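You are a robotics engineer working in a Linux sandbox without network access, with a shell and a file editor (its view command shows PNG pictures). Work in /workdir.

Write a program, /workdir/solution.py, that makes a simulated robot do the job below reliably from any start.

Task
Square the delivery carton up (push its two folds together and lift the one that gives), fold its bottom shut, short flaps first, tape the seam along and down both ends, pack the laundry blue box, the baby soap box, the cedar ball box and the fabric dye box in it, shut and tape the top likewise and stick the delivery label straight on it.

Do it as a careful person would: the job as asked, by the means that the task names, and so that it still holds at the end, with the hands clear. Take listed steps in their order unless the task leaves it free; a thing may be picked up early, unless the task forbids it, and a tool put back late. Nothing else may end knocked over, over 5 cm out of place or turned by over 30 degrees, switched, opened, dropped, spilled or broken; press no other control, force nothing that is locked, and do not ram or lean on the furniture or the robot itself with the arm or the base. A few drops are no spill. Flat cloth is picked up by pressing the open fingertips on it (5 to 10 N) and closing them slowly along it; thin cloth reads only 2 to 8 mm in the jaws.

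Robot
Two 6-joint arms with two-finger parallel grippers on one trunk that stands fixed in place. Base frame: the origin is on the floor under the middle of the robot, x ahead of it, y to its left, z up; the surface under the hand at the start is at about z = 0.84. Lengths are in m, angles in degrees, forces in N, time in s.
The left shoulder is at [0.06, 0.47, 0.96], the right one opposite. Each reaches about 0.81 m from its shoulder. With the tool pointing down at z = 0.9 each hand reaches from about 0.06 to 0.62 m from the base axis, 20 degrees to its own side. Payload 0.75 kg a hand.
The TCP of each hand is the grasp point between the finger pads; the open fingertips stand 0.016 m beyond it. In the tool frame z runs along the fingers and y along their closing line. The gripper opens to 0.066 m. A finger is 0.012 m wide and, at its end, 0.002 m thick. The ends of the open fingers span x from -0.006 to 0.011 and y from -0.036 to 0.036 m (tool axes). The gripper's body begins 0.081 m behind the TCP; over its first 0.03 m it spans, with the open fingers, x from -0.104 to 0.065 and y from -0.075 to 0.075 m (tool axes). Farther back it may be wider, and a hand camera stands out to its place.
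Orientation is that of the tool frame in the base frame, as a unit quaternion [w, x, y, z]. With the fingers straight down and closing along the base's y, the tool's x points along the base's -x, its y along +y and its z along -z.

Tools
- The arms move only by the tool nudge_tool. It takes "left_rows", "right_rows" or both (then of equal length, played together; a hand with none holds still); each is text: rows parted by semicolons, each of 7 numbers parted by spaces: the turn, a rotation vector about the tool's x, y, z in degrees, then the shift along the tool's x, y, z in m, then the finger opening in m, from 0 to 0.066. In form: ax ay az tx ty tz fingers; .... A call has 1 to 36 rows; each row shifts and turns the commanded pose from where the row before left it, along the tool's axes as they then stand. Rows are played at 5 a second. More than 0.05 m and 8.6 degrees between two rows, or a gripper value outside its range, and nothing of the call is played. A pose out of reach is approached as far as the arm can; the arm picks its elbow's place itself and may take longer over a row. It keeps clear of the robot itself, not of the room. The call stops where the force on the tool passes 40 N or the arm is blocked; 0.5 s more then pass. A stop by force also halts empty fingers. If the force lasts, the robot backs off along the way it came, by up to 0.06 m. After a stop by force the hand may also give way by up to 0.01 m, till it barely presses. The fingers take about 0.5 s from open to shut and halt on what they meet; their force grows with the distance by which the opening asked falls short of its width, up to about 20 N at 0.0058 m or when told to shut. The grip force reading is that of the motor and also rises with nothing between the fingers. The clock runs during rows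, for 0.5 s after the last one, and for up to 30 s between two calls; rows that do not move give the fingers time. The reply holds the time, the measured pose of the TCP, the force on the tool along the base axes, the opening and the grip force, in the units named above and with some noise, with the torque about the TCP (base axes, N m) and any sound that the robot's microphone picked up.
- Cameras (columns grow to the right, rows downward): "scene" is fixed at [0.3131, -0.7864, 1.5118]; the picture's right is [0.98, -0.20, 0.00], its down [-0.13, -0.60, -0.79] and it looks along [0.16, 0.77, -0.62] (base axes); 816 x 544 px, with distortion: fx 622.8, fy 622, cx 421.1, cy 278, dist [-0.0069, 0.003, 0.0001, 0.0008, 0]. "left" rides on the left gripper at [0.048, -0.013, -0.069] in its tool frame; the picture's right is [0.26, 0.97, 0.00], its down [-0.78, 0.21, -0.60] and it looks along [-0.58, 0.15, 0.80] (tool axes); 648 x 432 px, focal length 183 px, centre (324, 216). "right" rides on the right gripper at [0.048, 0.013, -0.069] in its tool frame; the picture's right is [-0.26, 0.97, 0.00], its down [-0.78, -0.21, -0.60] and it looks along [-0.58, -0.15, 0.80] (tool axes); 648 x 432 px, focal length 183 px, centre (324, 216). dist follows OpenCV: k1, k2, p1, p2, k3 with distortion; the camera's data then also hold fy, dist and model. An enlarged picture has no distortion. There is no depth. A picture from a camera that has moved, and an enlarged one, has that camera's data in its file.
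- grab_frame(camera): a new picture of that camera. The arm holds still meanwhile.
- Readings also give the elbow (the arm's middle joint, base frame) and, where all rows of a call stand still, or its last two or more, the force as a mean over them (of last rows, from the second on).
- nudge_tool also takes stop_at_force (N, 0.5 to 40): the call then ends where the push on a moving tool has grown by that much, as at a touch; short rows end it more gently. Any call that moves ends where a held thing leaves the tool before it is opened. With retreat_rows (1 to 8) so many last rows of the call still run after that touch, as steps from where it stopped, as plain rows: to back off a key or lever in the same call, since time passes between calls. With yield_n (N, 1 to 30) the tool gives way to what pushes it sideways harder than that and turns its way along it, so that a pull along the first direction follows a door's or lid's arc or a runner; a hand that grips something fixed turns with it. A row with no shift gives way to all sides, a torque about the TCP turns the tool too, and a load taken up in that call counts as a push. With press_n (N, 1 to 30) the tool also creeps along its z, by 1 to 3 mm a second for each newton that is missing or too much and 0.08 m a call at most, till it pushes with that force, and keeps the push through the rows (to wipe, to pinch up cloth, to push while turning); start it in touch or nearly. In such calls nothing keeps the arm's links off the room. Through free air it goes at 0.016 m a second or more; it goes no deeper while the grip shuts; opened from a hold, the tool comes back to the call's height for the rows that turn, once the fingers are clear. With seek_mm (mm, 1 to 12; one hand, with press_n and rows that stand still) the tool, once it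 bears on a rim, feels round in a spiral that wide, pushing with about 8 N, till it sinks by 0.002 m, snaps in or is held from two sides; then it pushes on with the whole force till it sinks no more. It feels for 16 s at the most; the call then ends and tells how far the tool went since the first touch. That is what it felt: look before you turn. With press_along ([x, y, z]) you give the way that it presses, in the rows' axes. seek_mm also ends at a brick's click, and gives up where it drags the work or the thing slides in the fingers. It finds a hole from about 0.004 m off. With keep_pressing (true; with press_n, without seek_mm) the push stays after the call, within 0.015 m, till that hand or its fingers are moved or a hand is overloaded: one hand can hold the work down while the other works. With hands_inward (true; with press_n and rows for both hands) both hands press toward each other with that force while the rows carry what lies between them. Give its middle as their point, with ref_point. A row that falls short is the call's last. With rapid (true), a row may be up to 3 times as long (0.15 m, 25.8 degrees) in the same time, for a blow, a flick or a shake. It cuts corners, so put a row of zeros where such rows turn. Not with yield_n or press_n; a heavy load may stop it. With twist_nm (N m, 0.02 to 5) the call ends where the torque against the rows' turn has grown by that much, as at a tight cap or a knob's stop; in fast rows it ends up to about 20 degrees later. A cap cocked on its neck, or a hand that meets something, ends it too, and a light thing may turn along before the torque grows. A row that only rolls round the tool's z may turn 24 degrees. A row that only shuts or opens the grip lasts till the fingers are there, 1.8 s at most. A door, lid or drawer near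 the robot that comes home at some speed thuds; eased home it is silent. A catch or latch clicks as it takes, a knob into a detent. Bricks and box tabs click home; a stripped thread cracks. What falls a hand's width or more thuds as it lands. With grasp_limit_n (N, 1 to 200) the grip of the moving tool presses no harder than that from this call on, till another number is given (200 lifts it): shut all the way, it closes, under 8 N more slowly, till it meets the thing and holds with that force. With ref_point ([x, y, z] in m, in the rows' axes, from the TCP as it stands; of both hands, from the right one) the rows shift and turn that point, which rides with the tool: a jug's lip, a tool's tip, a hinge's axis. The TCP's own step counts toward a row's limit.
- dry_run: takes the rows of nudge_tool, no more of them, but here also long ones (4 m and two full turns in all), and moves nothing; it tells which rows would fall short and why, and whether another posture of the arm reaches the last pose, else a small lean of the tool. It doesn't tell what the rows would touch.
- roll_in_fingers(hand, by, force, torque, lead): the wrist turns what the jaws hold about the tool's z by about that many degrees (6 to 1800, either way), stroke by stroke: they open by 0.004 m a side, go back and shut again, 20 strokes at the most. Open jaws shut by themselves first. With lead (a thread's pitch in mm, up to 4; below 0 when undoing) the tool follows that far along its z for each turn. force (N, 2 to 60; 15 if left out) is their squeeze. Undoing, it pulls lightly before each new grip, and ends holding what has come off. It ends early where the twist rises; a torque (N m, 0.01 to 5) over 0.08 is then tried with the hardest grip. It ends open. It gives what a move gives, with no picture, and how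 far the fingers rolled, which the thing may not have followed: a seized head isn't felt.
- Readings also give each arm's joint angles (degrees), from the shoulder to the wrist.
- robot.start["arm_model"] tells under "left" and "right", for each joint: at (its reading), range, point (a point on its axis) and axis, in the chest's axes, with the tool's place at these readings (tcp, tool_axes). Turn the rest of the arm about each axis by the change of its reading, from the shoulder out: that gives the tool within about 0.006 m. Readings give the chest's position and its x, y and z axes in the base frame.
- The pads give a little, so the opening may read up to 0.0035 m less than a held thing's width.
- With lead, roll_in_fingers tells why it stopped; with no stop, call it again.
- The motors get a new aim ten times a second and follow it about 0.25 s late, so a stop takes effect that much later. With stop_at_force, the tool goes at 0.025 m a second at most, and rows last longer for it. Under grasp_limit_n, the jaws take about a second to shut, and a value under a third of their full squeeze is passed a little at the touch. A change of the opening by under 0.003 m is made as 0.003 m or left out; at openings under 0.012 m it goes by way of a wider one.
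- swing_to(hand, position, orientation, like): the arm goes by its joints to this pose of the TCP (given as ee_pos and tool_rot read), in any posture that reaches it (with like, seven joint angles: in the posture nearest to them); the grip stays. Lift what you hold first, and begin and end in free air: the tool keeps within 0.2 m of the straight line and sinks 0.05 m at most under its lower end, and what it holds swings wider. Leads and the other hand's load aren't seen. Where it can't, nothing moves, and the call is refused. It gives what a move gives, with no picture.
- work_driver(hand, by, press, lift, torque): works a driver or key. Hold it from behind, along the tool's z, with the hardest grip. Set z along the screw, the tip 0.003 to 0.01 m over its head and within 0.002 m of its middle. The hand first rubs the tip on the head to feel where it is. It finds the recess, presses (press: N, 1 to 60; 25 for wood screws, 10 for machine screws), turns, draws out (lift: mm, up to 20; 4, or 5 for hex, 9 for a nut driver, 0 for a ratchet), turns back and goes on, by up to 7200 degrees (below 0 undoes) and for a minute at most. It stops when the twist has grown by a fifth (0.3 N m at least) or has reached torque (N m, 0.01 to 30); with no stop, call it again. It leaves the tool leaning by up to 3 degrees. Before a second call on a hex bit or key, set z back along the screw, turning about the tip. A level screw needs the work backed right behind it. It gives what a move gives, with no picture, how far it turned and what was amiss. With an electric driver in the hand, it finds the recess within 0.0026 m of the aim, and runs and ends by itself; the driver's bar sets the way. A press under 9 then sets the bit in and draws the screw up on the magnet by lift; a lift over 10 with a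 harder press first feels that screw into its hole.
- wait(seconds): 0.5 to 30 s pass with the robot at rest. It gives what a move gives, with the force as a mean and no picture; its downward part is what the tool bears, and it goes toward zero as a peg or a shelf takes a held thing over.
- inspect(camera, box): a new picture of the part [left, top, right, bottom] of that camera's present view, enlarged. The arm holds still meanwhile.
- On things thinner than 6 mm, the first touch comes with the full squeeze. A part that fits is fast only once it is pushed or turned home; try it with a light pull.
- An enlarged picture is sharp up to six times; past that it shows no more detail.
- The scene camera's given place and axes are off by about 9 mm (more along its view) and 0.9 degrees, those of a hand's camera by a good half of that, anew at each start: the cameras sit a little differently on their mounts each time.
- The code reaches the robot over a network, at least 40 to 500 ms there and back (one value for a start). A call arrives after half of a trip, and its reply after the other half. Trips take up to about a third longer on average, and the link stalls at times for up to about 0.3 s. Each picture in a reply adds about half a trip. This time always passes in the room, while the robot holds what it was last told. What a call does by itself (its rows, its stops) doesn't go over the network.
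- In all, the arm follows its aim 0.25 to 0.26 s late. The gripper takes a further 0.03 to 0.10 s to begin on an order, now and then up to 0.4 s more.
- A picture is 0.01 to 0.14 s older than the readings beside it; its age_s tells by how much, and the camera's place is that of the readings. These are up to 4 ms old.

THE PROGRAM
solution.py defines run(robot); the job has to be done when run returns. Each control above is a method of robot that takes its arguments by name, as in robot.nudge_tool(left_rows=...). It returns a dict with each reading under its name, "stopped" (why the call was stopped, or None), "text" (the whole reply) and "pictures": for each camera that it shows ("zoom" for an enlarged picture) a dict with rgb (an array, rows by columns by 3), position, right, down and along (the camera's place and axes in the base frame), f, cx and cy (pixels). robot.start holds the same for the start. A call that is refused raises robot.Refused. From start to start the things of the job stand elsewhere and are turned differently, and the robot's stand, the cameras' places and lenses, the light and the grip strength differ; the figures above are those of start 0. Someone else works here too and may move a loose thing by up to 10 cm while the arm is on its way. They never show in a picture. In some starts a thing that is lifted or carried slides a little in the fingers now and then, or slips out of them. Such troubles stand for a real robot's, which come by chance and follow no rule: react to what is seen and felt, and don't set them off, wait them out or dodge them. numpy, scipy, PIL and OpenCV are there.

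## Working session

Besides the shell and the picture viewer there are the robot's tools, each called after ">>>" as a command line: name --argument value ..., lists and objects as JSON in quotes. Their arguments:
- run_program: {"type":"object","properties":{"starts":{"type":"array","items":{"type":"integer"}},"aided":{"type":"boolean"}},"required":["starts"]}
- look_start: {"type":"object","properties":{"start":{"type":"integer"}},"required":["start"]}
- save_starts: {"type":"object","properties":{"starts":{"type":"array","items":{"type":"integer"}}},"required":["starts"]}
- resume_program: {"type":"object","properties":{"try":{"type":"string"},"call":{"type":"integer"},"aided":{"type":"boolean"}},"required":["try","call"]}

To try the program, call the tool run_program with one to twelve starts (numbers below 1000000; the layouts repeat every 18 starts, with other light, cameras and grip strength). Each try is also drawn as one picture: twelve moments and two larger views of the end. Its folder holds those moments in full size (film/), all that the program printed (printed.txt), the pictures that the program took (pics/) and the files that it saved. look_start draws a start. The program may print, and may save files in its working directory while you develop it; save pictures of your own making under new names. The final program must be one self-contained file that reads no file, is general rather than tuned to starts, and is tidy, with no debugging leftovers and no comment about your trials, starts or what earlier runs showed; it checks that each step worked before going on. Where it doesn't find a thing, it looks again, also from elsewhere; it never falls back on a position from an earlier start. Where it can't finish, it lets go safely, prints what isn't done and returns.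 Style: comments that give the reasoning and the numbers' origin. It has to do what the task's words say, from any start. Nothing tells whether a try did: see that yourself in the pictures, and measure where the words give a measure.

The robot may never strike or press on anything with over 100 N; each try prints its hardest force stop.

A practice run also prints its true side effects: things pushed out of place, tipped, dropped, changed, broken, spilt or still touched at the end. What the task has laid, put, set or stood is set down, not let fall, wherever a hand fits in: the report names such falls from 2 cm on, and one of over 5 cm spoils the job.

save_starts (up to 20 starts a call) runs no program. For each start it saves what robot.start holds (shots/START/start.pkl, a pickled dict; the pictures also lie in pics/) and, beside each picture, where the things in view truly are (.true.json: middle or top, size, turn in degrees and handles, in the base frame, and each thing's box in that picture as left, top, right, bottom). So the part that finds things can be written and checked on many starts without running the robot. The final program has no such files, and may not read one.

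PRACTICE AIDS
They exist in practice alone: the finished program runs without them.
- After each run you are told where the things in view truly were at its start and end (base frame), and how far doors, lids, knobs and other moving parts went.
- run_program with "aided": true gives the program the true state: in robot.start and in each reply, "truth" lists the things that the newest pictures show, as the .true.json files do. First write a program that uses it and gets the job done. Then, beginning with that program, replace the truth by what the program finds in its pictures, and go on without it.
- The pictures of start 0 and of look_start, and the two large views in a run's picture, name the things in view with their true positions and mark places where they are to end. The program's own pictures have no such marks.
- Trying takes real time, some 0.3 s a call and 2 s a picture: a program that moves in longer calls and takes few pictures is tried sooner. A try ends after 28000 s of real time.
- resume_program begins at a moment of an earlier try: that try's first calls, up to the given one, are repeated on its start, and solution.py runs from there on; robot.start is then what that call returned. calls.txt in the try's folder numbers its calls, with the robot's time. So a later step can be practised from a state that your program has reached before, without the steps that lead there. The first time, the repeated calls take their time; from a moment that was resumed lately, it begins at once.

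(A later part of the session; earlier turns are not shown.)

```bash
cd /workdir; cat src/n_tape.py
```

```text
from m_close import *
# ---------------------------------------------------------------- taping

TAIL = LID - 0.052  # the roller goes this far down the end walls; the tape then reaches 60 mm down
LANES = -0.002, -0.01  # where the roller runs, from the seam toward the robot
GUN_DEPTH = 0.053  # how far below the handle's axis the TCP is, when the handle lies at the fingers' roots


def gun_at(roller, seam, lean):
    """The gun with its roller at a point, for taping toward the heading `seam`; at lean 0 its handle is upright."""
    ahead = rot_z(seam) @ X
    x, y = -cosd(lean) * Z - sind(lean) * ahead, sind(lean) * Z - cosd(lean) * ahead
    R = np.column_stack([x, y, np.cross(x, y)])
    return Pose(roller - R @ ROLLER, R)


def twisted(gun, force, give):
    """The gun turned about the grip by `give` degrees per N m of its own weight and of a force on its roller."""
    grip, axis = gun(HANDLE), gun.R[:, 2]
    torque = np.cross(gun(ROLLER) - grip, force) + np.cross(gun((0.02, 0, 0)) - grip, -1.7 * Z)
    return gun.turned(give * axis * (axis @ torque), grip)


class Taping:
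    """Takes the tape gun, tapes the seam that faces up, and lays the gun down."""

    def over_handle(self, gun, along, depth):
        """The right tool over the handle of the lying gun, its TCP that far below the handle's axis."""
        return Pose(gun((along, HANDLE[1], -depth)), aim(heading(gun.R[:, 0]), 90))

    def reach_for_gun(self, along, depth, above, opening):
        """Bring the right hand over the lying gun's handle, and see from there that it has not been moved."""
        for _ in range(4):
            self.travel(self.right, self.over_handle(self.gun.pose, along, depth) + above * Z, opening, vec(0, 0, 90, 0, 90, 0))
            if self.stays(self.gun, self.right, 0.006):
                self.gun_home = self.gun_home or self.gun.pose
                return self.over_handle(self.gun.pose, along, depth)
            self.see(self.gun, self.right, 0.3, 75)
        raise Trouble('the tape gun does not stay where it was seen')

    def slide_gun(self, goal):
        """Take the lying gun's handle between the fingertips and slide it over its board."""
        rig, right = self.rig, self.right
        start, end = self.reach_for_gun(-0.052, 0.004, 0.08, OPEN), self.over_handle(goal, -0.052, 0.004)
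        rig.move({right: start + 0.035 * Z}, speed=0.08)
        rig.settle(right)
        rig.move({right: start}, speed=0.06)
        rig.settle(right)
        rig.move({right: 0.0}, hold=2)
        rig.move({right: end}, speed=0.06)
        rig.move({right: [0.05, end + 0.07 * Z]})
        self.gun.pose = goal
        self.see(self.gun, right, 0.3, 75)

    def overhanging(self, y):
        """The gun at that y, lying with the place where it is held 27 mm out over the table's edge."""
        point = vec(self.table_edge - y * sind(self.table_slant) - 0.027 - HANDLE[0], y, 0)
        return Pose(point + Z * (self.support(point + ROLL) + self.gun.size[2] / 2))

    def take_gun(self):
        """Between the fingertips the gun would swing down. So its handle is drawn out over the table's edge and
        taken at the fingers' roots, where it lies against the hand."""
        rig, right, gun = self.rig, self.right, self.gun
        self.see(gun, right, 0.3, 75)
        for _ in range(3):
            goal = self.overhanging(gun.pose.p[1])
            if abs(gun.pose(HANDLE)[0] - goal(HANDLE)[0]) < 0.008 and abs(heading(gun.pose.R[:, 0])) < 12:
                break
            self.slide_gun(goal)
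        deep = self.reach_for_gun(HANDLE[0], GUN_DEPTH, 0.125, OPEN)
        rig.move({right: (deep + 0.03 * Z, 0.05)}, speed=0.08)
        rig.settle(right)
        rig.move({right: deep}, speed=0.04)
        rig.settle(right, tries=1)
        rig.move({right: 0.0}, hold=3)
        if not 0.007 < right.opening < 0.017:
            raise Trouble("the gun's handle is not between the fingers' roots")
        self.carry(right, gun, 0.2, -GUN_DEPTH)
        rig.move({right: deep + 0.12 * Z}, speed=0.06)
        self.show_gun()
        self.check_gun()

    def show_gun(self):
        """The gun can slide and swing in the plane of the jaws, which the left camera sees from the side."""
        self.travel(self.right, Pose(self.carton.pose.p * (0, 1, 0) + (0.27, -0.13, 1.1), aim(0, 90)))
        self.watch(self.left, (self.right.pose * self.gun.in_hand).p, 0.26, -15, 5)
        self.see_held(self.gun, self.shots('left', 'scene'))

    def find_gun(self):
        """Look for the gun under the place where it left the hand."""
        gun = self.gun
        gun.pose = Pose(vec(*gun.pose.p[:2], self.support(gun.pose(ROLL)) + gun.size[2] / 2), rot_z(heading(gun.pose.R[:, 0])))
        self.see(gun, self.right, 0.3, 75)

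    def check_gun(self):
        """The fingers toe in, so the jaws are forced open as the handle slides toward their tips."""
        if self.right.opening > self.right.load[2] + 0.002 or abs(self.gun.in_hand.R[2, 0]) > sind(9):
            raise Trouble('the gun has slid in the jaws')

    def gun_has_shifted(self):
        """Over the carton the cameras see the gun to about 5 mm only, so just a larger change is believed."""
        before = self.gun.in_hand
        self.see_held(self.gun, self.track_carton())
        if norm(self.gun.in_hand(ROLLER) - before(ROLLER)) < 0.009:
            self.gun.in_hand = before
        return self.gun.in_hand is not before

    def lay_gun(self, y):
        self.set_down(self.gun, self.overhanging(y), 0.05, vec(0, 0, 90, 0, 90, 0))

    def put_gun_back(self):
        if abs(self.gun.pose.p[1] - self.gun_home.p[1]) > 0.06:  # it cannot be slid up onto its board
            self.take_gun()
            self.lay_gun(self.gun_home.p[1])
        self.slide_gun(self.gun_home)

    def is_gun_back(self):
        return np.abs(self.gun.blocks() - self.gun_home(self.gun.parts)).max() < 0.025

    def hold_lid(self, along):
        """The left fingers come down astride the seam and hold both long flaps shut."""
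        carton, rig, left = self.carton, self.rig, self.left

        def at(angle, dip):
            point = carton.flap(NEAR, angle)((along, 0.056, CARD / 2))
            _, half, z = carton.pose.inv()(point)
            pose = tip(carton.pose((along, 0, z + 0.004)), aim(carton.seam - 180, dip))
            return left.pressing(pose, -Z * np.interp(angle, (52, 90), (0, 19))), min(OPEN, max(2 * half - 0.004, 0.03))

        dip = next((dip for dip in range(50, 30, -4) if left.stretch(at(45, dip)[0] + 0.025 * Z) < REACH), 30)
        self.travel(left, at(45, dip)[0] + 0.025 * Z, OPEN)
        self.carton_stays()
        rig.settle(left)
        rig.move({left: [at(angle, dip) for angle in sweep(50, 90)]}, speed=0.06, hold=1)
        if carton.pose.inv()(left.pose.ahead(TIP).p)[2] > LID + 0.014:
            raise Trouble('the long flaps do not shut')
        carton.flaps[TOP] = 90

    def roller(self, x, z, facing, lean, force):
        """The right tool's pose with the roller pressing on the carton at (x, z) of its seam's plane.

        `facing` is the surface's direction: -90 the right wall, 0 the lid, 90 the left wall. The gun twists about
        the grip by 8 degrees per N m, wrist and pads together, and the arm gives by 1 mm for 0.8 N."""
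        carton = self.carton
        normal = carton.pose.R @ vec(sind(facing), 0, cosd(facing))
        gun = gun_at(carton.pose((x, self.lane, z)) + normal * ROLLER_RADIUS, carton.seam, lean)
        pose = twisted(gun, normal * force, -8) * self.gun.in_hand.inv() - normal * force / 800
        # Over the lid the wrist is bent backward. Where it would be nearly straight, its last joint would run into
        # its stop, so there the gun is skewed by a few degrees.
        skewed = [pose.turned(-skew * Z, gun(ROLLER)) for skew in (range(22) if facing == 0 else ())]
        return next((at for at in skewed if any(q[4] < 0 and q[3] > 20 and q[5] < 155 for q in self.right.postures(at))), pose)

    def over_the_top(self, start, end):
        """Postures from one call of `roller` to another, across the place where the wrist is straight.

        Keeping the gun upright there would spin the forearm into its stop. So the forearm and the wrist go evenly
        from the one value to the other, and the gun may lean sideways meanwhile; its roller stays where it should be."""
        right, ahead = self.right, self.carton.pose.R[:, 0]
        first, last = (next((q for q in right.postures(self.roller(*station)) if q[4] * side > 0), None)
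                       for station, side in ((start, 1), (end, -1)))
        if first is None or last is None:
            raise Trouble('the gun cannot be brought round the first edge')
        point, postures = self.gun.in_hand(ROLLER), []
        for share in np.linspace(0, 1, 14):
            wanted, q = self.roller(*(vec(*start) + share * (vec(*end) - start))), first + share * (last - first)

            def miss(change):
                pose = right.forward(q + np.insert(change, 3, (0, 0)))
                spin = turn_of(pose.R @ wanted.R.T)
                clear = unit(Z - ahead) * 0.025 * math.radians(norm(spin))  # a roller that leans dips one rim
                return [*(pose(point) - wanted(point) - clear) * 1000, spin @ np.cross(Z, ahead)]

            postures.append(q + np.insert(least_squares(miss, np.zeros(4)).x, 3, (0, 0)))
        return postures

    def roll(self, x, z, facing, lean, force, tries=4, speed=0.05):
        """Move the roller on to a place, steering it by the joints' readings.

        The force readings are all friction. How hard the roller presses shows in how far the soft arm is held
        back, and it goes deeper till that is right."""
        right, carton = self.right, self.carton
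        normal = carton.pose.R @ vec(sind(facing), 0, cosd(facing))
        for _ in range(tries):
            self.rig.move({right: self.roller(x, z, facing, lean, force) + self.steer}, speed=speed)
            is_at, sent_to = ((pose * self.gun.in_hand)(ROLLER) for pose in (right.pose, right.goal))
            miss = (carton.pose((x, self.lane, z)) + normal * ROLLER_RADIUS
                    - twisted(right.pose * self.gun.in_hand, normal * force, 3)(ROLLER))
            if norm(is_at - sent_to) > 0.028:
                raise Trouble('the roller is caught')
            if force:
                sunk = miss @ normal
                lever = np.cross(is_at - right.pose.p, normal) @ right.pose.R[:, 2]
                lacking = force * (1 / 800 + math.radians(4.9) * lever ** 2) - (is_at - sent_to) @ normal
                # Deeper than this the roller has slipped off the lid's edge, or is pushing the carton away.
                deepest = 0.008 if not facing and abs(x) > END - 0.02 else 0.014
                miss = miss - normal * (sunk + (lacking if sunk < deepest else 0))
            self.steer = np.clip(self.steer + 0.7 * miss, -0.02, 0.02)
            if norm(miss) < 0.003:
                break

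    def press_tape(self, places, rips=1, again=None):
        """Roll over some places and listen: the tape rips off its roll for every 20 mm that stick.

        It sticks only within 15 mm of the seam, and the gun tends to creep toward the hand between the jaws. So if
        too few rips are heard, the roller is lifted, and set on harder and in the other lane: at the same places,
        or at those given."""
        wanted, way = self.rig.heard['rip'] + rips, places
        for more in (0, 1.5, 1.5):
            if more:
                self.lift_roller(*way[-1])
                self.lane = LANES[0] if self.gun_has_shifted() else sum(LANES) - self.lane
                way = again or places
                self.lift_roller(*way[0])
            for index, (*place, force) in enumerate(way):
                self.roll(*place, force + more, 2 if index else 6, 0.035)
            if self.rig.heard['rip'] >= wanted:
                break

    def lift_roller(self, x, z, facing, lean, _):
        self.roll(x + 0.006 * sind(facing), z + 0.006 * cosd(facing), facing, lean, 0, tries=2)

    def tape(self, aside):
        """One strip up the right wall, along the seam and down the left wall; then the gun is laid down at y = aside."""
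        self.take_gun()
        self.hold_lid(0.072)
        self.in_one_piece = False
        self.tape_first_wall()
        snaps = self.rig.heard['snap']  # before that, the tape may catch on the other seam's tail and start anew
        self.tape_lid()
        self.tape_last_wall()
        self.strips += 1
        self.in_one_piece = self.rig.heard['snap'] == snaps
        self.cut_tape()
        self.lay_gun(aside)

    def is_taped(self):
        if self.carton.flaps[TOP, [FAR, NEAR]].min() < 84:
            return False
        if not (self.in_one_piece and self.shows_tape()):
            if self.strips < 3:
                return False
            print('! Even after three strips, the tape does not show everywhere.')
        self.strips = 0
        return True

    def tape_first_wall(self):
        rig, right = self.rig, self.right
        self.lane = LANES[0]
        self.travel(right, self.roller(-END - 0.05, LID + 0.01, -90, -48, 0), like=vec(0, 0, 90, 90, 60, 110))
        self.check_gun()
        self.gun_has_shifted()
        self.roll(-END - 0.01, TAIL, -90, -55, 0)
        lower, tail, middle, upper, edge = [(-END, z, -90, -55, 6.5)
                                            for z in (TAIL - 0.008, TAIL, LID - 0.031, LID - 0.014, LID - 0.006)]
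        self.press_tape([tail, middle], 2, [lower, middle])
        self.track_carton()  # the roller tips it by up to 3 degrees
        self.press_tape([upper], 1, [edge])
        start, end = (-END - 0.002, LID, -70, -35, 0), (-END + 0.006, LID + 0.005, 0, 30, 0)
        rig.move({right: self.roller(*start)}, speed=0.06)
        rig.follow({right: self.over_the_top(start, end)})
        self.track_carton()  # if the tape's pull had tipped it, it has now dropped back
        self.roll(*end)

    def tape_lid(self):
        carton, rig, left = self.carton, self.rig, self.left
        # It has to stick right at the first edge, or it is cut there. The long flaps end 7 mm short of the last one.
        places = [(x, LID, 0, np.interp(x, (-END, -0.03, END), (31, 12, 31)), 6)
                  for x in np.minimum(np.linspace(0.008 - END, END - 0.01, 12), END - 0.014)]
        for place in places[:5]:
            self.press_tape([place])
        # The tape holds the flaps now. The left hand makes way and holds the carton beside the tape,
        # because the tape's pull would tip it over.
        beside = self.beside_seam()
        rig.move({left: [left.pose + carton.pose.R @ vec(0.02, 0, 0.012), (beside + 0.02 * Z, 0.0)]}, speed=0.08)
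        rig.settle(left)
        rig.move({left: [beside, left.pressing(beside, -14 * Z)]}, speed=0.05)
        self.track_carton()
        for place in places[5:]:
            self.press_tape([place])
        self.track_carton()

    def beside_seam(self):
        return tip(self.carton.pose((0.09, -0.064, LID + 0.005)), aim(self.carton.seam - 222, 21))

    def tape_last_wall(self):
        self.roll(END, LID + 0.005, 15, 50, 0, tries=1)
        self.roll(END + 0.004, LID + 0.003, 55, 75, 0, tries=1)
        # Set on any higher, the roller would climb back onto the edge.
        first, upper, middle, tail, lower = [(END, LID - drop, 90, 85, 5.5) for drop in (0.022, 0.013, 0.032, 0.049, 0.055)]
        self.lift_roller(*first)
        self.press_tape([first, upper, middle], 2)
        self.press_tape([tail], 1, [middle, lower])
        self.lift_roller(*tail)

    def cut_tape(self):
        """The blade cuts the tape once the gun is about 0.1 m from where it last stuck. Then the left hand lets go."""
        carton, rig, left, right = self.carton, self.rig, self.left, self.right
        off = self.roller(END, TAIL, 90, 85, 0)
        rig.move({right: [off + carton.pose.R @ vec(0.014, 0.025, 0.02), off + carton.pose.R @ vec(0.018, 0.07, 0.135)]}, speed=0.08)
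        beside = self.beside_seam()
        rig.move({left: [beside + 0.015 * Z, beside + carton.pose.R @ vec(0.05, -0.01, 0.04)]})

    def shows_tape(self):
        """Whether the seam and both tails show redder than the card beside them, without a gap."""
        carton, whole = self.carton, True
        views = self.shots('left', 'right', 'scene') + [self.watch(self.right, carton.pose((-END, 0, LID - 0.03)), 0.24, 55, 30)]
        self.log('tape', views, carton, carton, None)
        for side in (-1, 0, 1):
            spots = ([(side * END, LID - drop) for drop in np.arange(0.008, 0.053, 0.004)] if side
                     else [(x, LID) for x in np.arange(0.008 - END, END - 0.007, 0.004)])
            across = np.outer((0.008, 0.012, 0.016, 0.036, 0.044, 0.052), (-1, 1)).ravel()  # the tape is 48 mm wide
            points = carton.pose([[(x, y, z) for y in across] for x, z in spots])
            normal = carton.pose.R @ (side * X if side else Z)
            contrast, sharpness = np.zeros((2, len(views), len(spots)))
            for index, view in enumerate(views):
                if unit(view.pose.p - points[0, 0]) @ normal > 0.3:
                    pixels = view.pixels(points)
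                    tint = np.log(view.sample(pixels) + 4) @ vec(1, -1, 0)
                    contrast[index] = np.median(tint[:, :6], 1) - np.median(tint[:, 6:], 1)
                    sharpness[index] = (np.linalg.norm(np.gradient(pixels[:, 0], axis=0), axis=1)
                                        * view.sees(points.reshape(-1, 3)).reshape(tint.shape).all(1))
            # Glare may hide the tape from one camera; a blurred view may hide a gap.
            contrast = np.where(sharpness > sharpness.max(0) / 2, contrast, -1).max(0)[sharpness.any(0)]
            print('tape', side, np.round(contrast * 100)[::1 if side else 3].astype(int))
            # In log(red/green), tape differs from card by 0.08 in deep shade and by 0.2 in the light.
            whole &= (contrast < 0.045).sum() < 2
        return whole
```

```bash
cd /workdir/dev; cat /tmp/rips.py; python3 /tmp/rips.py 116_start21 116_start9 116_start19 2>&1 | cut -c1-1500
```

```text
import sys; sys.path.insert(0,'/workdir/dev')
from tr import *
for d in sorted(sum([glob.glob(f'/workdir/runs/{a}*') for a in sys.argv[1:]],[])):
  old=None; o=[]; prev=None
  for r in rows(d[14:]):
    if not r['carton']: continue
    B=Carton(Pose(*r['carton'][:2]),*r['carton'][2:]); g=r['truth'].get('red tape gun')
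    if not r['gun']:
        if len(o)>5: print(d[14:].replace('start',''),' '.join(o))
        o=[]; continue
    if not g: continue
    t=old=tmodel(fake(r['truth']),old) or old
    t=canon(t,B.seam); Ti=t.pose.inv(); R=Pose(*r['arms'][1][:2])
    P=R.inv(); c=P(g['centre']); u=unit(c-P(g['handles'][0])-.0165*Y); w=unit(np.cross(u,Y)); G=R*Pose(c,np.column_stack([u,np.cross(w,u),w]))
    ro=(Ti(G(ROLLER))-LID*Z)*1000; H=' '.join(r['heard']); n=len(re.findall(r'\brip\b',H)); s='r'*n+'S'*('snap' in H)
    if abs(ro[0])<140 and abs(ro[1])<30 and -70<ro[2]<25:
        x='%d'%ro[0] if ro[2]>5 and abs(ro[0])<120 else 'z%d'%ro[2]
        if abs(ro[0])>129 or ro[2]>15.5: x='('+x+')'
        if s or prev is None or norm(ro-prev)>2.5: o.append(x+s); prev=ro
116_19 z-43r z-50 z-54 z-39r z-12r z11 (-103) (-106) -100r -100 -88r -83 -66r -62 -49r -40r -44r -34r -28 -28 -13r -9 -8 6r 28r 48r 67r 87r 99 (100) (98) 101 (97) 104 102 (99) 99 101 98 105 102 z8 z9 (z-24) z-18r z-20r z-13r z-27 z-30 z-44r (z-58) (z-51)
116_19 (z-50) z-44r z-26r z-11r (z0) -106 (-106) -101r -105 -90r -83 -71r -68 -52r -33 (-27) (-33) (-31) (-32) -30r -31 -33 -16r -9 6r 25r 46r 65r 85r 101r 116 z6 (z-22) z-17r z-17r z-20 z-17r z-23r z-29 z-47r (z-56) (z-50)
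116_21 (z-52) (z-50) z-43r z-41r z-42 z-44 z-27r z-24 z-10r z-1 z4r (z2) -102 -105 (-103) -103 -101 (-101) -102 (-101) -103 -99 (-100) -105 -102 (-103) -100 -84 -82r -70r -63 -48r -29 (-21) (-27) (-26) (-31) -28 -29 -26 (-27) -26 -29 -11r 9r 28r 49r 71r 91r 103 104 (101) 101 (101) 107 104 100 99 101 (103) 117 z-3r z-14
116_21 (z-56) (z-53) z-42r z-46 z-31r z-28 z-13r z-10 (z0) -105 (-106) -104r -103 -101 -90r -84 -71r -63 -50r -31 (-23) (-27) (-29) -28 (-29) -29 -29 (-28) (-28) (-29) -26 -29 -31 -11r -9 -10 6r 29r 49r 68r 87r 104r z10 z7 (z-26) (z-23) z-20r z-17r z-23r z-29 z-47r (z-56) (z-55)
116_21 z-49r z-33r z-15r (z-3) -107 (-107) -100r -102 -90r -86 -75r -67 -55r -38r -35 -31 -16r -12 3r 23r 43r 60r 83r 96r 98 119 z7 (z-26) z-18r z-18 z-14r z-25r z-30 z-47 (z-58)r (z-54) (z-53) (z-39) z-26r z-28 z-49r z-50rS (z-59) (z-54)
116_21 z-37r z-40 z-42r z-32r z-23 z-1r z1r z1 (z6) (-103) -95 -101 -103 (-105) (-106) (-102) (-106) -95r -98r -100 -86r -83 -68r -65 -51r -45 -32r -28 -7r -11 3r 8 27r 46r 70r 85 90r (87) (88) 93 86r 86 89r 107 107 106 (89) (98) (97) 96 98 (101) (95) (96) 96 97 (112) z14 (z-15) z-13r z-5 z-18 z-22r z-41r (z-53) (z-48)
116_9 (z-55) (z-53) (z-51) z-45r z-49 z-55 z-43 z-37r z-15r z-12 (z-1) (-109) (-89) (-92) (-103) (-109) -102r -104 -88r -74 -68 (-63) (-71) (-67) (-70) -64 -69 (-73) (-67) (-70) -65 -66 -54r -36r -32 -29 -12r 2r 4 27r 46r 63r 85r 100r (118) (z16) (z-18) z-11r z-9 z-23r z-45r (z-53)
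116_9 (z-54) (z-48) z-41r z-45 z-49 z-33r z-27 z-12r (z2) (-108) (-112) -102 -106r -107 -83r -80 -84 -85 -75r -70 -58r -49 -30r -28 -26 -13r -11 -13 2r 27r 47r 67r 85r 100r (z16) z15 (z-18) z-13r z-10 z-4 z-17 z-21r z-41r (z-52) (z-47)
116_9 (z-53) z-47r z-30r z-15r z-12 (z2) (-107) (-110) (-109) -102r -106 -107 -86r -69 (-68) (-74) (-71) (-72) -67 -69 (-72) (-73) (-70) (-73) -66 -68 -58r -52 -37r -30 -28 -13r 0r 3 25r 45r 66r 84r 101r (119) z15 (z-18) z-13r z-7 z-17 z-22r z-41r (z-50) (z-48)
```

```bash
cd /workdir; cat src/z_job.py; cat src/l_square.py
```

```text
from q_label import *
# ---------------------------------------------------------------- the job


class Job(Looking, Squaring, Closing, Taping, Turning, Packing, Labelling):
    def __init__(self, robot):
        self.robot, self.rig = robot, Rig(robot)
        self.left, self.right = self.rig.arms
        self.held = {'left': (), 'right': ()}
        self.carton = self.gun_home = None
        self.strips, self.in_one_piece = 0, False  # how often the present seam has been taped, and how the last time
        self.lane, self.steer = LANES[0], np.zeros(3)
        self.gun = Thing('tape gun', ['red', 'tape'], (0.306, 0.125, 0.058), GUN_BLOCKS, GUN_SHAPE, HANDLE)
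        self.boxes = [Thing(name, [colour], size) for name, colour, size in GOODS]
        self.label, self.feeder = Thing('label', ['white'], LABEL), Thing('label feeder', ['dark'], FEEDER)
        self.boards = [Thing(name, ['grey'], (0.34, wide, BOARD), span((-0.17, 0.17), (-wide / 2, wide / 2), (-BOARD, 0))[None],
                             block((0, 0, 0), (0.34, wide, 0.0004))[None])
                       for name, wide in (('tape gun board', 0.16), ('goods board', 0.22))]
        # Till the table has been surveyed, the hands keep 0.1 m above it, and clear of its far side.
        self.room = np.array([PLATFORM, span((0.2, 1.1), (-0.9, 0.9), (0.7, TABLE + 0.1)), span((0.68, 1.1), (-0.9, 0.9), (0.7, 1.3))])

    def work_place(self, upright):
        """Where both hands reach the standing carton best, between the two boards (from a search over the moves)."""
        right, left = self.boards[0].blocks()[..., 1].max(), self.boards[1].blocks()[..., 1].min()
        if upright:
            x = self.table_edge + 0.065
            return Pose((x, min(max(-0.12 - 0.5 * (x - 0.335), right + 0.2), left - 0.145), TABLE + LID), rot_z(np.interp(x, (0.335, 0.435), (134, 130))))
        # On its open flaps it tips easily, so it goes as far onto the table as the left hand can follow.
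        x = max(0.375, min(self.table_edge + 0.095, 0.415), self.table_edge + 0.06)
        return Pose((x, min(max(-0.155, right + 0.155), left - 0.15), TABLE + HINGE[0] + FLAP), rot_z(np.interp(x, (0.39, 0.43), (121, 118))))

    def steps(self):
        """Per step: what it is, how it is done, how to tell that it is done, and whether the carton stands upright
        for it (None as long as it is too limp to be slid back to its place)."""
        def bent(least, *walls):
            return lambda: self.carton.flaps[TOP, list(walls)].min() > least

        def packing(box, end, side):
            return f'pack the {box.name}', lambda: self.pack(box, end, side), lambda: not box.pose, True

        return [
            ('square the carton up', self.square_up, lambda: not self.carton.lies, None),
            ('fold the short bottom flaps', self.fold_short_flaps, bent(55, LEFT, RIGHT), None),
            ('crease the short bottom flaps', self.crease_short_flaps, bent(CREASED, LEFT, RIGHT), None),
            ('fold the long bottom flaps', self.fold_long_flaps, bent(45, FAR, NEAR), False),
            ('tape the bottom', lambda: self.tape(self.boards[0].pose.p[1] - 0.16), self.is_taped, False),
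            ('turn the carton over', lambda: self.turn_over(self.work_place(True)), lambda: self.carton.flaps[BOTTOM].min() > 45, False),
            ('spread the long top flaps', self.spread_long_flaps, lambda: self.carton.flaps[TOP, [FAR, NEAR]].max() < -28, True),
            *map(packing, self.boxes, (1, -1, 1, -1), (-1, -1, 1, 1)),
            ('fold the short top flaps', self.fold_short_flaps, bent(55, LEFT, RIGHT), True),
            ('fold the long top flaps', self.fold_long_flaps_over_goods, bent(42, FAR, NEAR), True),
            ('tape the top', lambda: self.tape(self.gun_home.p[1]), self.is_taped, True),
            ('put the tape gun back', self.put_gun_back, self.is_gun_back, None),
            ('stick the label on', self.put_label, self.is_labelled, True),
        ]

    def square_up(self):
        if self.carton.shear < 48:  # any flatter, and the right hand has no room over the table to take the upper wall
            self.open_tube()
        else:
            self.stand_tube(self.work_place(False))

    def achieve(self, goal, act, reached, upright):
        for _ in range(6):
            if upright is not None and not any(arm.load for arm in self.rig.arms):
                place = self.work_place(upright)
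                off = place.inv() * self.carton.pose
                if norm(off.p[:2]) > 0.015 or abs(heading(off.R[:, 0])) > 5:
                    self.attempt('slide the carton back', lambda: self.shift_carton(place))
            self.attempt(goal, act)
            if reached():
                return
            print(f'! {goal}: not yet')
        raise Trouble(f'six tries to {goal} failed')

    def attempt(self, goal, act):
        """Do something once, get clear if it goes wrong, and see what has become of the carton."""
        before = self.carton.copy()
        try:
            act()
        except (Trouble, self.robot.Refused) as trouble:
            print(f'! {goal}: {trouble}')
            self.troubled()
            self.recover()
        if not self.carton.lies:
            self.carton.come_to_rest()
        self.see_carton(before, *[lying(place_of(before), 2)] * bool(before.lies))

    def recover(self):
        """Draw the hands back, look for what has slipped out of them, and lay the gun down for a fresh grip."""
        for _ in range(3):
            try:
                fallen = [thing for thing in (self.gun, *self.boxes) if thing.holder and thing.holder.has_lost_load()]
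                for thing in fallen:
                    self.let_go(thing)
                if self.gun.holder:
                    self.draw_back(self.right)  # the left hand holds the carton against the tape's pull till then
                self.draw_back(*[arm for arm in self.rig.arms if arm is not self.gun.holder])
                for thing in fallen:
                    self.find_gun() if thing is self.gun else self.account_for(thing)
                if self.gun.holder:
                    self.show_gun()
                    self.lay_gun(self.gun.pose.p[1])
                return
            except (Trouble, self.robot.Refused) as trouble:
                print(f'! get clear: {trouble}')
                self.troubled()
        raise Trouble('the hands cannot get clear')

    def draw_back(self, *arms):
        """Hands that push against each other give way together, or one would shove the carton off the table."""
        empty, ways = [arm for arm in arms if not len(self.held[arm.name])], {}
        for arm in empty:
            arm.load = None
        if empty:
            self.rig.move({arm: (arm.pose, max(arm.grip, 0.03)) for arm in empty})
        for arm, back in itertools.product(arms, (0, 0.02, 0.05)):
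            up = 0.13 if self.gun.holder is arm else 0.06  # far enough for the tape to tear off
            way = [arm.pose.ahead(-back / 2) + 0.01 * Z, arm.pose.ahead(-back) + up * Z]
            if arm.courses([arm.pose] + way, 1.0):
                ways[arm] = way
        if ways:
            self.rig.move(ways, speed=0.08)

    def clear_away(self):
        """Put down what the hands still hold, and fold both arms up."""
        for box in self.boxes:
            if box.holder is self.left:
                self.set_down(box, box.pose, OPEN)
            elif box.holder:
                self.stow(box, 0, 1)
        if self.gun_home and not self.is_gun_back():
            self.put_gun_back()
        for arm in self.rig.arms:
            self.rest(arm)

    def troubled(self):
        pass


def run(robot):
    job = Job(robot)
    steps = job.steps()
    try:
        job.survey()
        while steps:
            job.achieve(*steps[0])
            del steps[0]
    except (Trouble, robot.Refused) as trouble:
        print(f'Stopped, because {trouble}. Not done: {", ".join(step[0] for step in steps)}.')
    try:
        job.clear_away()
    except (Trouble, robot.Refused) as trouble:
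        print(f'Not all is cleared away, because {trouble}.')
from h_look import *
# ---------------------------------------------------------------- squaring the carton

OVERBEND = 132  # the corners keep six tenths of this; much less lets the tube fall flat again


def sweep(start, end):
    return np.linspace(start, end, 2 + int(abs(end - start) / 6))


class Squaring:
    def open_tube(self):
        """The left fingertips push against the left fold's flap and hold the lower wall by the 4 mm that its own flap
        stands out. The right ones push the right fold toward them and lift it."""
        rig, left, right = self.rig, self.left, self.right
        place, reached = place_of(self.carton), max(self.carton.shear - 4, 0)
        across = -0.04  # lifted any farther from the left hand, the carton would tip and slip from under it

        def lip(x, z):
            """The left tool with its foremost corner x beyond the lower flap's edge."""
            return tip(place((x - HINGE[0] - FLAP + 0.006 * sind(slant), along, z)), place.R @ aim(slant, 42, 90))

        def fold(angle, radius=WIDE - 0.007, dip=None):
            """The right tool with its rear finger at the fold: alone, it fits between that and the tape gun's board."""
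            R = place.R @ aim(90, dip or np.interp(angle, (0, 14, 45, 90), (83, 66, 62, 40)), 90)
            return tip(place((across, -LONG / 2 - radius * cosd(angle), 0.003 + radius * sind(angle))) + R[:, 1] * OPEN / 2, R)

        for slant, along in ((-25, 0), (-35, 0), (-45, 0.01), (-55, 0.025), (-62, 0.042), (-62, 0.06)):
            if left.stretch(lip(0.01, 0)) < REACH:
                break
        gap = distances(place([(across, -LONG / 2 - WIDE, 0.005)]), self.boards[0].blocks()).min()
        beside = fold(reached, WIDE + np.clip(gap - 0.007, 0.003, 0.007))
        self.travel(right, beside + 0.05 * Z, OPEN)
        self.travel(left, lip(-0.01, 0.05), 0)
        self.carton_stays()
        rig.move({left: lip(-0.01, 0.012), right: beside + 0.016 * Z}, speed=0.06)
        rig.settle(left, right)
        # The lip is only 3.5 mm high, so the left fingers feel for the table first.
        rig.move({left: left.pressing(lip(-0.01, 0), -3 * Z), right: beside}, speed=0.03)
        table = left.pose.ahead(TIP).p[2] - TABLE
        self.note(f'felt {table:.4f} {slant} gap {gap:.3f}')
        rig.move({left: lip(-0.01, table + 0.008)}, speed=0.03)
        rig.settle(left, within=0.0008)
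        rig.move({left: lip(0.007, table + 0.008)}, speed=0.03)
        rig.move({left: left.pressing(lip(0.007, table + CARD), -9 * Z)}, speed=0.03)
        for angle in np.unique(np.maximum(reached, (0, 8, 18, 40, OVERBEND))):
            self.note(f'lift {reached} {left.pose.ahead(TIP).p[2] - TABLE - table:.4f}')
            if left.pose.ahead(TIP).p[2] < TABLE + table + CARD / 3:
                break  # the left fingers have dropped off the lip
            rig.move({right: [fold(angle) for angle in sweep(reached, angle)]}, speed=0.07 if angle else 0.03)
            reached = angle
        else:
            self.dwell()
        # Where the corners come to rest the finger rises off the fold, which it might otherwise drag shut again.
        back = ([fold(angle, WIDE + np.interp(angle, (80, 98), (0.02, -0.007)), 40) for angle in sweep(OVERBEND, 75)]
                if reached == OVERBEND else [fold(angle) for angle in sweep(reached, 2)])
        rig.move({right: back}, speed=0.07)
        rig.move({right: right.goal.ahead(-0.06), left: [lip(0.004, 0.012), lip(-0.04, 0.03)]}, speed=0.08)
        self.carton = lying(place, 85 if reached == OVERBEND else 3)

    def stand_tube(self, goal):
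        """The right jaws reach into the tube and take its upper wall behind the flap's crease. They push it square,
        and stand it on its top flaps at `goal`, with the wall that they hold toward the robot."""
        rig, right = self.rig, self.right
        place, shear = place_of(self.carton), self.carton.shear
        grip = tip(vec(0, WIDE / 2 + CARD / 2, 0.009 - HINGE[0]), EYE)

        def at(angle):
            carton = lying(place, angle)
            return carton.pose * (grip + vec(-cosd(angle), sind(angle) - 1, 0) * WIDE / 2)

        self.travel(right, at(shear).ahead(-0.11), 0.04, like=vec(85, 15, 125, -95, 87, -127))
        self.carton_stays()
        rig.move({right: at(shear).ahead(-0.05)})
        rig.settle(right)
        rig.move({right: [at(shear), 0.0]}, speed=0.08, hold=2)
        if not 0.001 < right.opening < 0.006:
            raise Trouble('the wall is not between the jaws')
        # Bent to their stop at 135 degrees, the corners come to rest square. The table's friction holds the lower wall.
        for shift, press in ((-0.035, 5), (0, 8), (0, 8)):
            if shear > 86:
                break
            place = place + shift * Y
            rig.move({right: at(shear) + 0.004 * Z}, speed=0.08)
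            rig.move({right: [right.pressing(at(angle), -press * Z) for angle in sweep(shear, 135)]}, speed=0.07)
            self.dwell()
            rig.move({right: [right.pressing(at(angle), -press * Z) for angle in sweep(135, 92)]}, speed=0.07)
            rig.move({right: at(90) + 0.012 * Z}, speed=0.06)
            views = self.shots('left', 'scene')
            carton, agreement = self.fit_carton(views, lying(place + 0.012 * Z, 85), vec(5, 15, 3, 1, 1, 2))
            self.seen_carton(views, carton, agreement)
            shear = carton.shear if agreement > 0.6 else 80
        right.load = (0.12, -grip.p, right.opening)
        end = Pose(goal.p, goal.R @ np.diag([-1.0, 1, -1])) * grip
        rig.move({right: at(90) + vec(-0.02, -0.02, 0.065)})
        last = right.posture(end + 0.035 * Z, right.q_goal)
        if last is None:
            raise Trouble('the carton cannot be turned upright')
        way = [right.forward(q) for q in np.linspace(right.q_goal, last, 14)]
        self.carton = Carton(goal, 90)
        rig.move({right: [pose + Z * max(0, TABLE + 0.03 - Carton(pose * grip.inv(), 90).blocks()[..., 2].min())
                          for pose in way]}, speed=0.15)
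        rig.move({right: [end + 0.015 * Z, end - 0.001 * Z]}, speed=0.05)
        right.load = None
        rig.move({right: 0.03}, hold=2)
        rig.move({right: end.ahead(-0.1)})
```

```bash
cd /workdir; cat src/m_close.py; cat src/o_turn.py
```

```text
from l_square import *
# ---------------------------------------------------------------- shutting an end


CREASED = 84  # short flaps that rest any higher jam the long ones
WRIST_LIMIT = 117  # the level right hand turns no farther left than this, beside the carton


def crease_force(bend):
    """A long crease takes about 7.5 N at 58 mm, once it is bent by 20 degrees; a short one two thirds of that."""
    return 7.5 * min(max(bend / 20, 0), 1)


class Closing:
    """Folds the flaps of the end that faces up."""

    def fold_short_flaps(self):
        # Both flaps are pushed at once, so the forces cancel; two fingertips on each keep the open tube square.
        carton, rig = self.carton, self.rig
        taped = carton.flaps[BOTTOM, NEAR] > 45
        grip = {self.left: OPEN, self.right: 0.012 if taped else OPEN}

        def at(arm, angle):
            wall = LEFT if arm is self.left else RIGHT
            R = (aim(carton.seam - 180, np.interp(angle, (0, 90), (28, 37))) if arm is self.left
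                 else aim(min(carton.seam, WRIST_LIMIT if taped else 180), np.interp(angle, (0, 90), (12, 42))))
            pose = carton.touch(wall, angle, 0, np.interp(angle, (30, 100), (0.058, 0.05)), R, grip[arm])
            return pose, -carton.flap(wall, angle).R[:, 2] * crease_force(angle) * 0.66

        for arm in (self.right, self.left):
            self.travel(arm, at(arm, -25)[0] + 0.02 * Z, grip[arm])
        self.carton_stays()
        rig.move({arm: [arm.pressing(*at(arm, angle)) for angle in sweep(-25, 104)] for arm in rig.arms}, speed=0.08)
        self.dwell()
        rig.move({arm: [at(arm, angle)[0] for angle in sweep(100, 35)] for arm in rig.arms}, speed=0.1)
        rig.move({arm: arm.goal.ahead(-0.03) + 0.03 * Z for arm in rig.arms})
        carton.flaps[TOP, [LEFT, RIGHT]] = 66

    def dwell(self):
        """Card that is held bent for ten seconds keeps six tenths of the bend."""
        self.rig.take(self.robot.wait(seconds=10))

    def crease_short_flaps(self):
        for wall in (RIGHT, LEFT):
            bend = self.carton.flaps[TOP, wall]
            if bend <= CREASED:
                self.crease_short_flap(wall, 0.015 if bend < 72 else 0.011)

    def crease_short_flap(self, wall, opening):
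        """Bend a short flap far into the empty carton, so that it stays shut by itself.

        The right fingers go down astride the wall and close: the forces stay within the hand."""
        carton, rig, right = self.carton, self.rig, self.right
        side = 1 if wall == LEFT else -1
        down = tip(carton.pose((side * (END - 0.006), -0.012, HINGE[1] - 0.023)), aim(carton.seam - 90, 80))
        self.travel(right, tip(down.ahead(TIP).p + 0.08 * Z, aim(carton.seam - 90, 72)), OPEN)
        rig.settle(right)
        rig.move({right: [down, opening]}, speed=0.06, hold=1)
        self.dwell()
        rig.move({right: [OPEN, tip(down.ahead(TIP).p + 0.08 * Z, aim(carton.seam - 90, 72))]}, speed=0.08)
        carton.flaps[TOP, wall] = 89

    def long_flap(self, arm, angle, along, begin=None):
        """Where a hand is when it has pushed its long flap to that angle; with `begin`, leaning into the push."""
        carton = self.carton
        if arm is self.left:
            # The fingers are turned toward the flap by more than they taper, so that their tip is what touches.
            wall, R = FAR, aim(carton.seam - 204, np.interp(angle, (20, 90), (18, 31)))
            pose = carton.touch(FAR, angle, -along, np.interp(angle, (50, 90), (0.06, 0.064)), R, 0)
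        else:
            wall, R = NEAR, aim(carton.seam - 90, np.interp(angle, (-50, 0, 90), (22, 40, 55)))
            pose = carton.touch(NEAR, angle, along, np.interp(angle, (30, 90), (0.06, 0.05)), R, OPEN)
        if begin is None:
            return pose
        return arm.pressing(pose, -carton.flap(wall, angle).R[:, 2] * crease_force(angle - begin))

    def long_flap_place(self, begin):
        """How far left of the middle the long flaps are pushed: as little as the left arm's reach allows."""
        return next((along for along in (0.03, 0.045, 0.06, 0.072) if self.left.stretch(
            self.long_flap(self.left, min(begin - 15, 0), along)) < REACH), 0.085)

    def fold_long_flaps(self):
        carton, rig, left, right = self.carton, self.rig, self.left, self.right
        if carton.flaps[TOP, [LEFT, RIGHT]].min() <= CREASED:
            return self.crease_short_flaps()
        along = self.long_flap_place(0)
        for arm, grip in ((right, OPEN), (left, 0)):
            self.travel(arm, self.long_flap(arm, -18, along) + 0.02 * Z, grip)
        self.carton_stays()
        rig.move({arm: self.long_flap(arm, -18, along) for arm in rig.arms})
        rig.settle(*rig.arms)
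        rig.move({arm: [self.long_flap(arm, angle, along, 0) for angle in sweep(-18, 36)] for arm in rig.arms}, speed=0.06)
        # A long flap that meets a short one's edge stops at about 7 degrees, and the hand would push the carton away.
        jammed, carton.flaps[TOP, [FAR, NEAR]] = carton.copy(), 36
        seen, agreement = self.find_carton(self.shots('left', 'right', 'scene'), [carton, jammed], 0.55)
        if agreement > 0.55 and seen.flaps[TOP, [FAR, NEAR]].min() < 14:
            self.carton.flaps[TOP] = 15, 78, 15, 78
            raise Trouble('a short flap jams the long ones')
        rig.move({arm: [self.long_flap(arm, angle, along, 0) for angle in sweep(42, 92)] for arm in rig.arms}, speed=0.06)
        self.release_long_flaps({left: along, right: along})

    def release_long_flaps(self, along):
        carton, rig = self.carton, self.rig
        self.dwell()
        rig.move({arm: [self.long_flap(arm, angle, along[arm]) for angle in sweep(85, 30)] for arm in rig.arms}, speed=0.1)
        rig.move({arm: arm.goal.ahead(-0.04) + 0.02 * Z for arm in rig.arms})
        carton.flaps[TOP] = 54, 90, 54, 90

    def wedge(self, height):
        return tip(self.carton.pose((0, 0.028, HINGE[1] + height)), aim(self.carton.seam - 90, 82))

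    def hold_short_flaps(self):
        """The right jaws spread between the edges of the short flaps and take them down.

        The edges catch on the tapering fingers and press the jaws together like a toggle. The jaws yield step by step,
        so that it does not snap through. Their opening tells how far up the fingers the edges sit."""
        carton, rig, right = self.carton, self.rig, self.right
        self.travel(right, self.wedge(FLAP * cosd(carton.flaps[TOP, [LEFT, RIGHT]].min()) + 0.03), 0.03)
        self.carton_stays()
        rig.settle(right)
        rig.move({right: [self.wedge(0.017), OPEN]}, speed=0.06, hold=1)
        depth, grip = 0.014, OPEN
        for _ in range(10):
            rig.move({right: (self.wedge(-depth), grip)}, speed=0.04)
            caught = np.interp((LONG + CARD - right.opening) / 2 - FLAP, FINGER[:, 3], TIP - FINGER[:, 0])
            lack = (right.pose.p - self.wedge(-caught).p)[2]
            self.note(f'wedge {depth:.4f} {caught:.4f} {lack:.4f}')
            if lack < 0.001:
                break
            depth, grip = depth + min(lack, 0.004), min(grip, right.opening + 0.004)
        if lack > 0.006:
            raise Trouble('the short flaps do not go down')
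        carton.flaps[TOP, [LEFT, RIGHT]] = 90

    def fold_long_flaps_over_goods(self):
        """Over the goods the short flaps cannot be bent far enough to stay shut, and standing up they would jam the
        long ones. So the right hand holds them, and the carton, while the left one folds the far flap over them.
        Then the left hand holds that down while the right one folds the near flap."""
        carton, rig, left, right = self.carton, self.rig, self.left, self.right
        far, near = carton.flaps[TOP, [FAR, NEAR]]
        along = self.long_flap_place(far)
        if near < 10:
            self.hold_short_flaps()
        self.travel(left, self.long_flap(left, far - 16, along) + 0.01 * Z, 0)
        rig.settle(left)
        rig.move({left: [self.long_flap(left, angle, along, far) for angle in sweep(far - 16, 90)]}, speed=0.06)
        rig.move({left: left.pressing(self.long_flap(left, 90, along), -21 * Z)}, speed=0.04)
        if left.pose.p[2] > self.long_flap(left, 90, along).p[2] + 0.015:
            raise Trouble('the far flap does not go down')
        carton.flaps[TOP, FAR] = 54  # as it will spring back
        if near < 10:
            rig.move({right: [0.03, self.wedge(0.09)]}, speed=0.08)
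        way = [self.long_flap(right, angle, along - 0.03, near) for angle in sweep(near - 16, 92)]
        self.travel(right, way[0], OPEN, right.start_for(way))
        rig.settle(right)
        rig.move({right: way}, speed=0.06)
        self.release_long_flaps({left: along, right: along - 0.03})
from n_tape import *
# ---------------------------------------------------------------- turning the carton over


class Turning:
    def shift_carton(self, place):
        """Slide the standing carton to a place between the shut fingertips of both hands, set on its end walls.

        Only for a carton that its folded flaps keep square: an open tube would fall flat."""
        carton, rig = self.carton, self.rig
        way = [carton.pose.toward(Pose(vec(*place.p[:2], carton.pose.p[2]), place.R), share) for share in np.linspace(0, 1, 5)]
        blocks = self.blocks(without=carton)

        def hand(arm, R, at, out=0.0):
            pose = tip(vec(arm.side * END, 0, 0.005), R)
            return at * (pose + X * arm.side * (END + out - (pose(finger_points(0))[:, 0] * arm.side).min()))

        def free(arm, R):
            poses = [hand(arm, R, way[0], 0.03)] + [hand(arm, R, at) for at in way]
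            return max(map(arm.stretch, poses)) < REACH and next((
                course[0] for course in arm.courses(poses) if gap_to(arm, course[0], carton.blocks()) > 0.02
                and min(gap_to(arm, q, blocks) for q in course) > 0.015 and min(abs(q[4]) for q in course) > 15), None)

        slants = {}
        for arm in (self.right, self.left):
            for swerve, dip in itertools.product((0, -15, 15, -30, 30, -42, -55, -65), (20, 10, 32)):
                R = aim(90 + 90 * arm.side + swerve, dip)
                like = free(arm, R)
                if isinstance(like, np.ndarray):
                    break
            else:
                raise Trouble(f'the {arm.name} hand cannot reach the end of the carton')
            slants[arm] = R
            self.travel(arm, hand(arm, R, way[0], 0.03), 0, like)
        rig.move({arm: hand(arm, slants[arm], way[0], 0.008) for arm in rig.arms}, speed=0.06)
        rig.settle(*rig.arms)
        stations = [(way[0], 0), (way[0], 3)] + [(at, 6) for at in way] + [(way[-1], 3), (way[-1], 0)]
        rig.move({arm: [arm.pressing(hand(arm, slants[arm], at), at.R @ vec(-arm.side * force, 0, force / 8))
                        for at, force in stations] for arm in rig.arms}, speed=0.03, spin=12)
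        rig.move({arm: hand(arm, slants[arm], way[-1], 0.03) for arm in rig.arms}, speed=0.06)
        carton.pose = way[-1]

    def turn_over(self, place):
        """Hold the taped carton between both hands by its end walls, roll it over, and set it down at `place`.

        The hands are 150 mm across and have to clear the table both before and after, which is 180 mm apart in the
        carton's axes. So the jaws are upright, and the axis lies midway between the two."""
        carton, rig = self.carton, self.rig
        pivot = vec(0, 0, (LID - HINGE[0] - FLAP) / 2)

        def hand(arm, axis, roll, out=0.0):
            seam = heading(axis.R[:, 0])
            R = aim(seam + 180 if arm is self.left else min(seam, max(carton.seam, WRIST_LIMIT)), 0, 90 - roll * arm.side)
            return tip(axis((arm.side * (END + out), 0, 0)), R)

        def squeezing(axis, roll, force=9.0):
            return {arm: arm.pressing(hand(arm, axis, roll), -axis.R[:, 0] * arm.side * force) for arm in rig.arms}

        def bear(stations, speed):
            ways = [squeezing(*station) for station in stations]
            rig.move({arm: [way[arm] for way in ways] for arm in rig.arms}, speed=speed, spin=25)

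        start = Pose(carton.pose(pivot), rot_z(carton.seam))
        end = Pose(vec(*place.p[:2], TABLE + LID - pivot[2]), place.R)
        for arm, like in ((self.right, vec(0, 45, 85, 70, 110, -45)), (self.left, vec(-65, 35, 110, -10, -55, 95))):
            self.travel(arm, hand(arm, start, 0, 0.03) + 0.025 * Z, 0.032, like)
        self.carton_stays()
        rig.move({arm: hand(arm, start, 0, 0.012) for arm in rig.arms}, speed=0.06)
        rig.settle(*rig.arms)
        rig.move({arm: hand(arm, start, 0) for arm in rig.arms}, speed=0.03)
        bear([(start, 0, force) for force in (3, 6, 9)], 0.03)
        bear([(start + height * Z, 0) for height in (0.015, 0.03, 0.045)], 0.05)
        self.carton = Carton(Pose(vec(*place.p[:2], TABLE + LID), place.R), 90, [[90] * 4, [0] * 4])
        bear([(start + 0.045 * Z, roll) for roll in range(5, 181, 5)], 0.08)
        # With the jaws upright again, the carton can turn between them as on hinges.
        bear([(start.toward(end, share) + 0.045 * Z, 180) for share in np.linspace(0, 1, 7)[1:]], 0.06)
        bear([(end + height * Z, 180) for height in (0.03, 0.015, 0.006, 0)], 0.03)
        bear([(end, 180, force) for force in (6, 3, 0)], 0.03)
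        rig.move({arm: hand(arm, end, 180, 0.012) + 0.003 * Z for arm in rig.arms}, speed=0.06)
        for arm in rig.arms:
            self.draw_back(arm)
```

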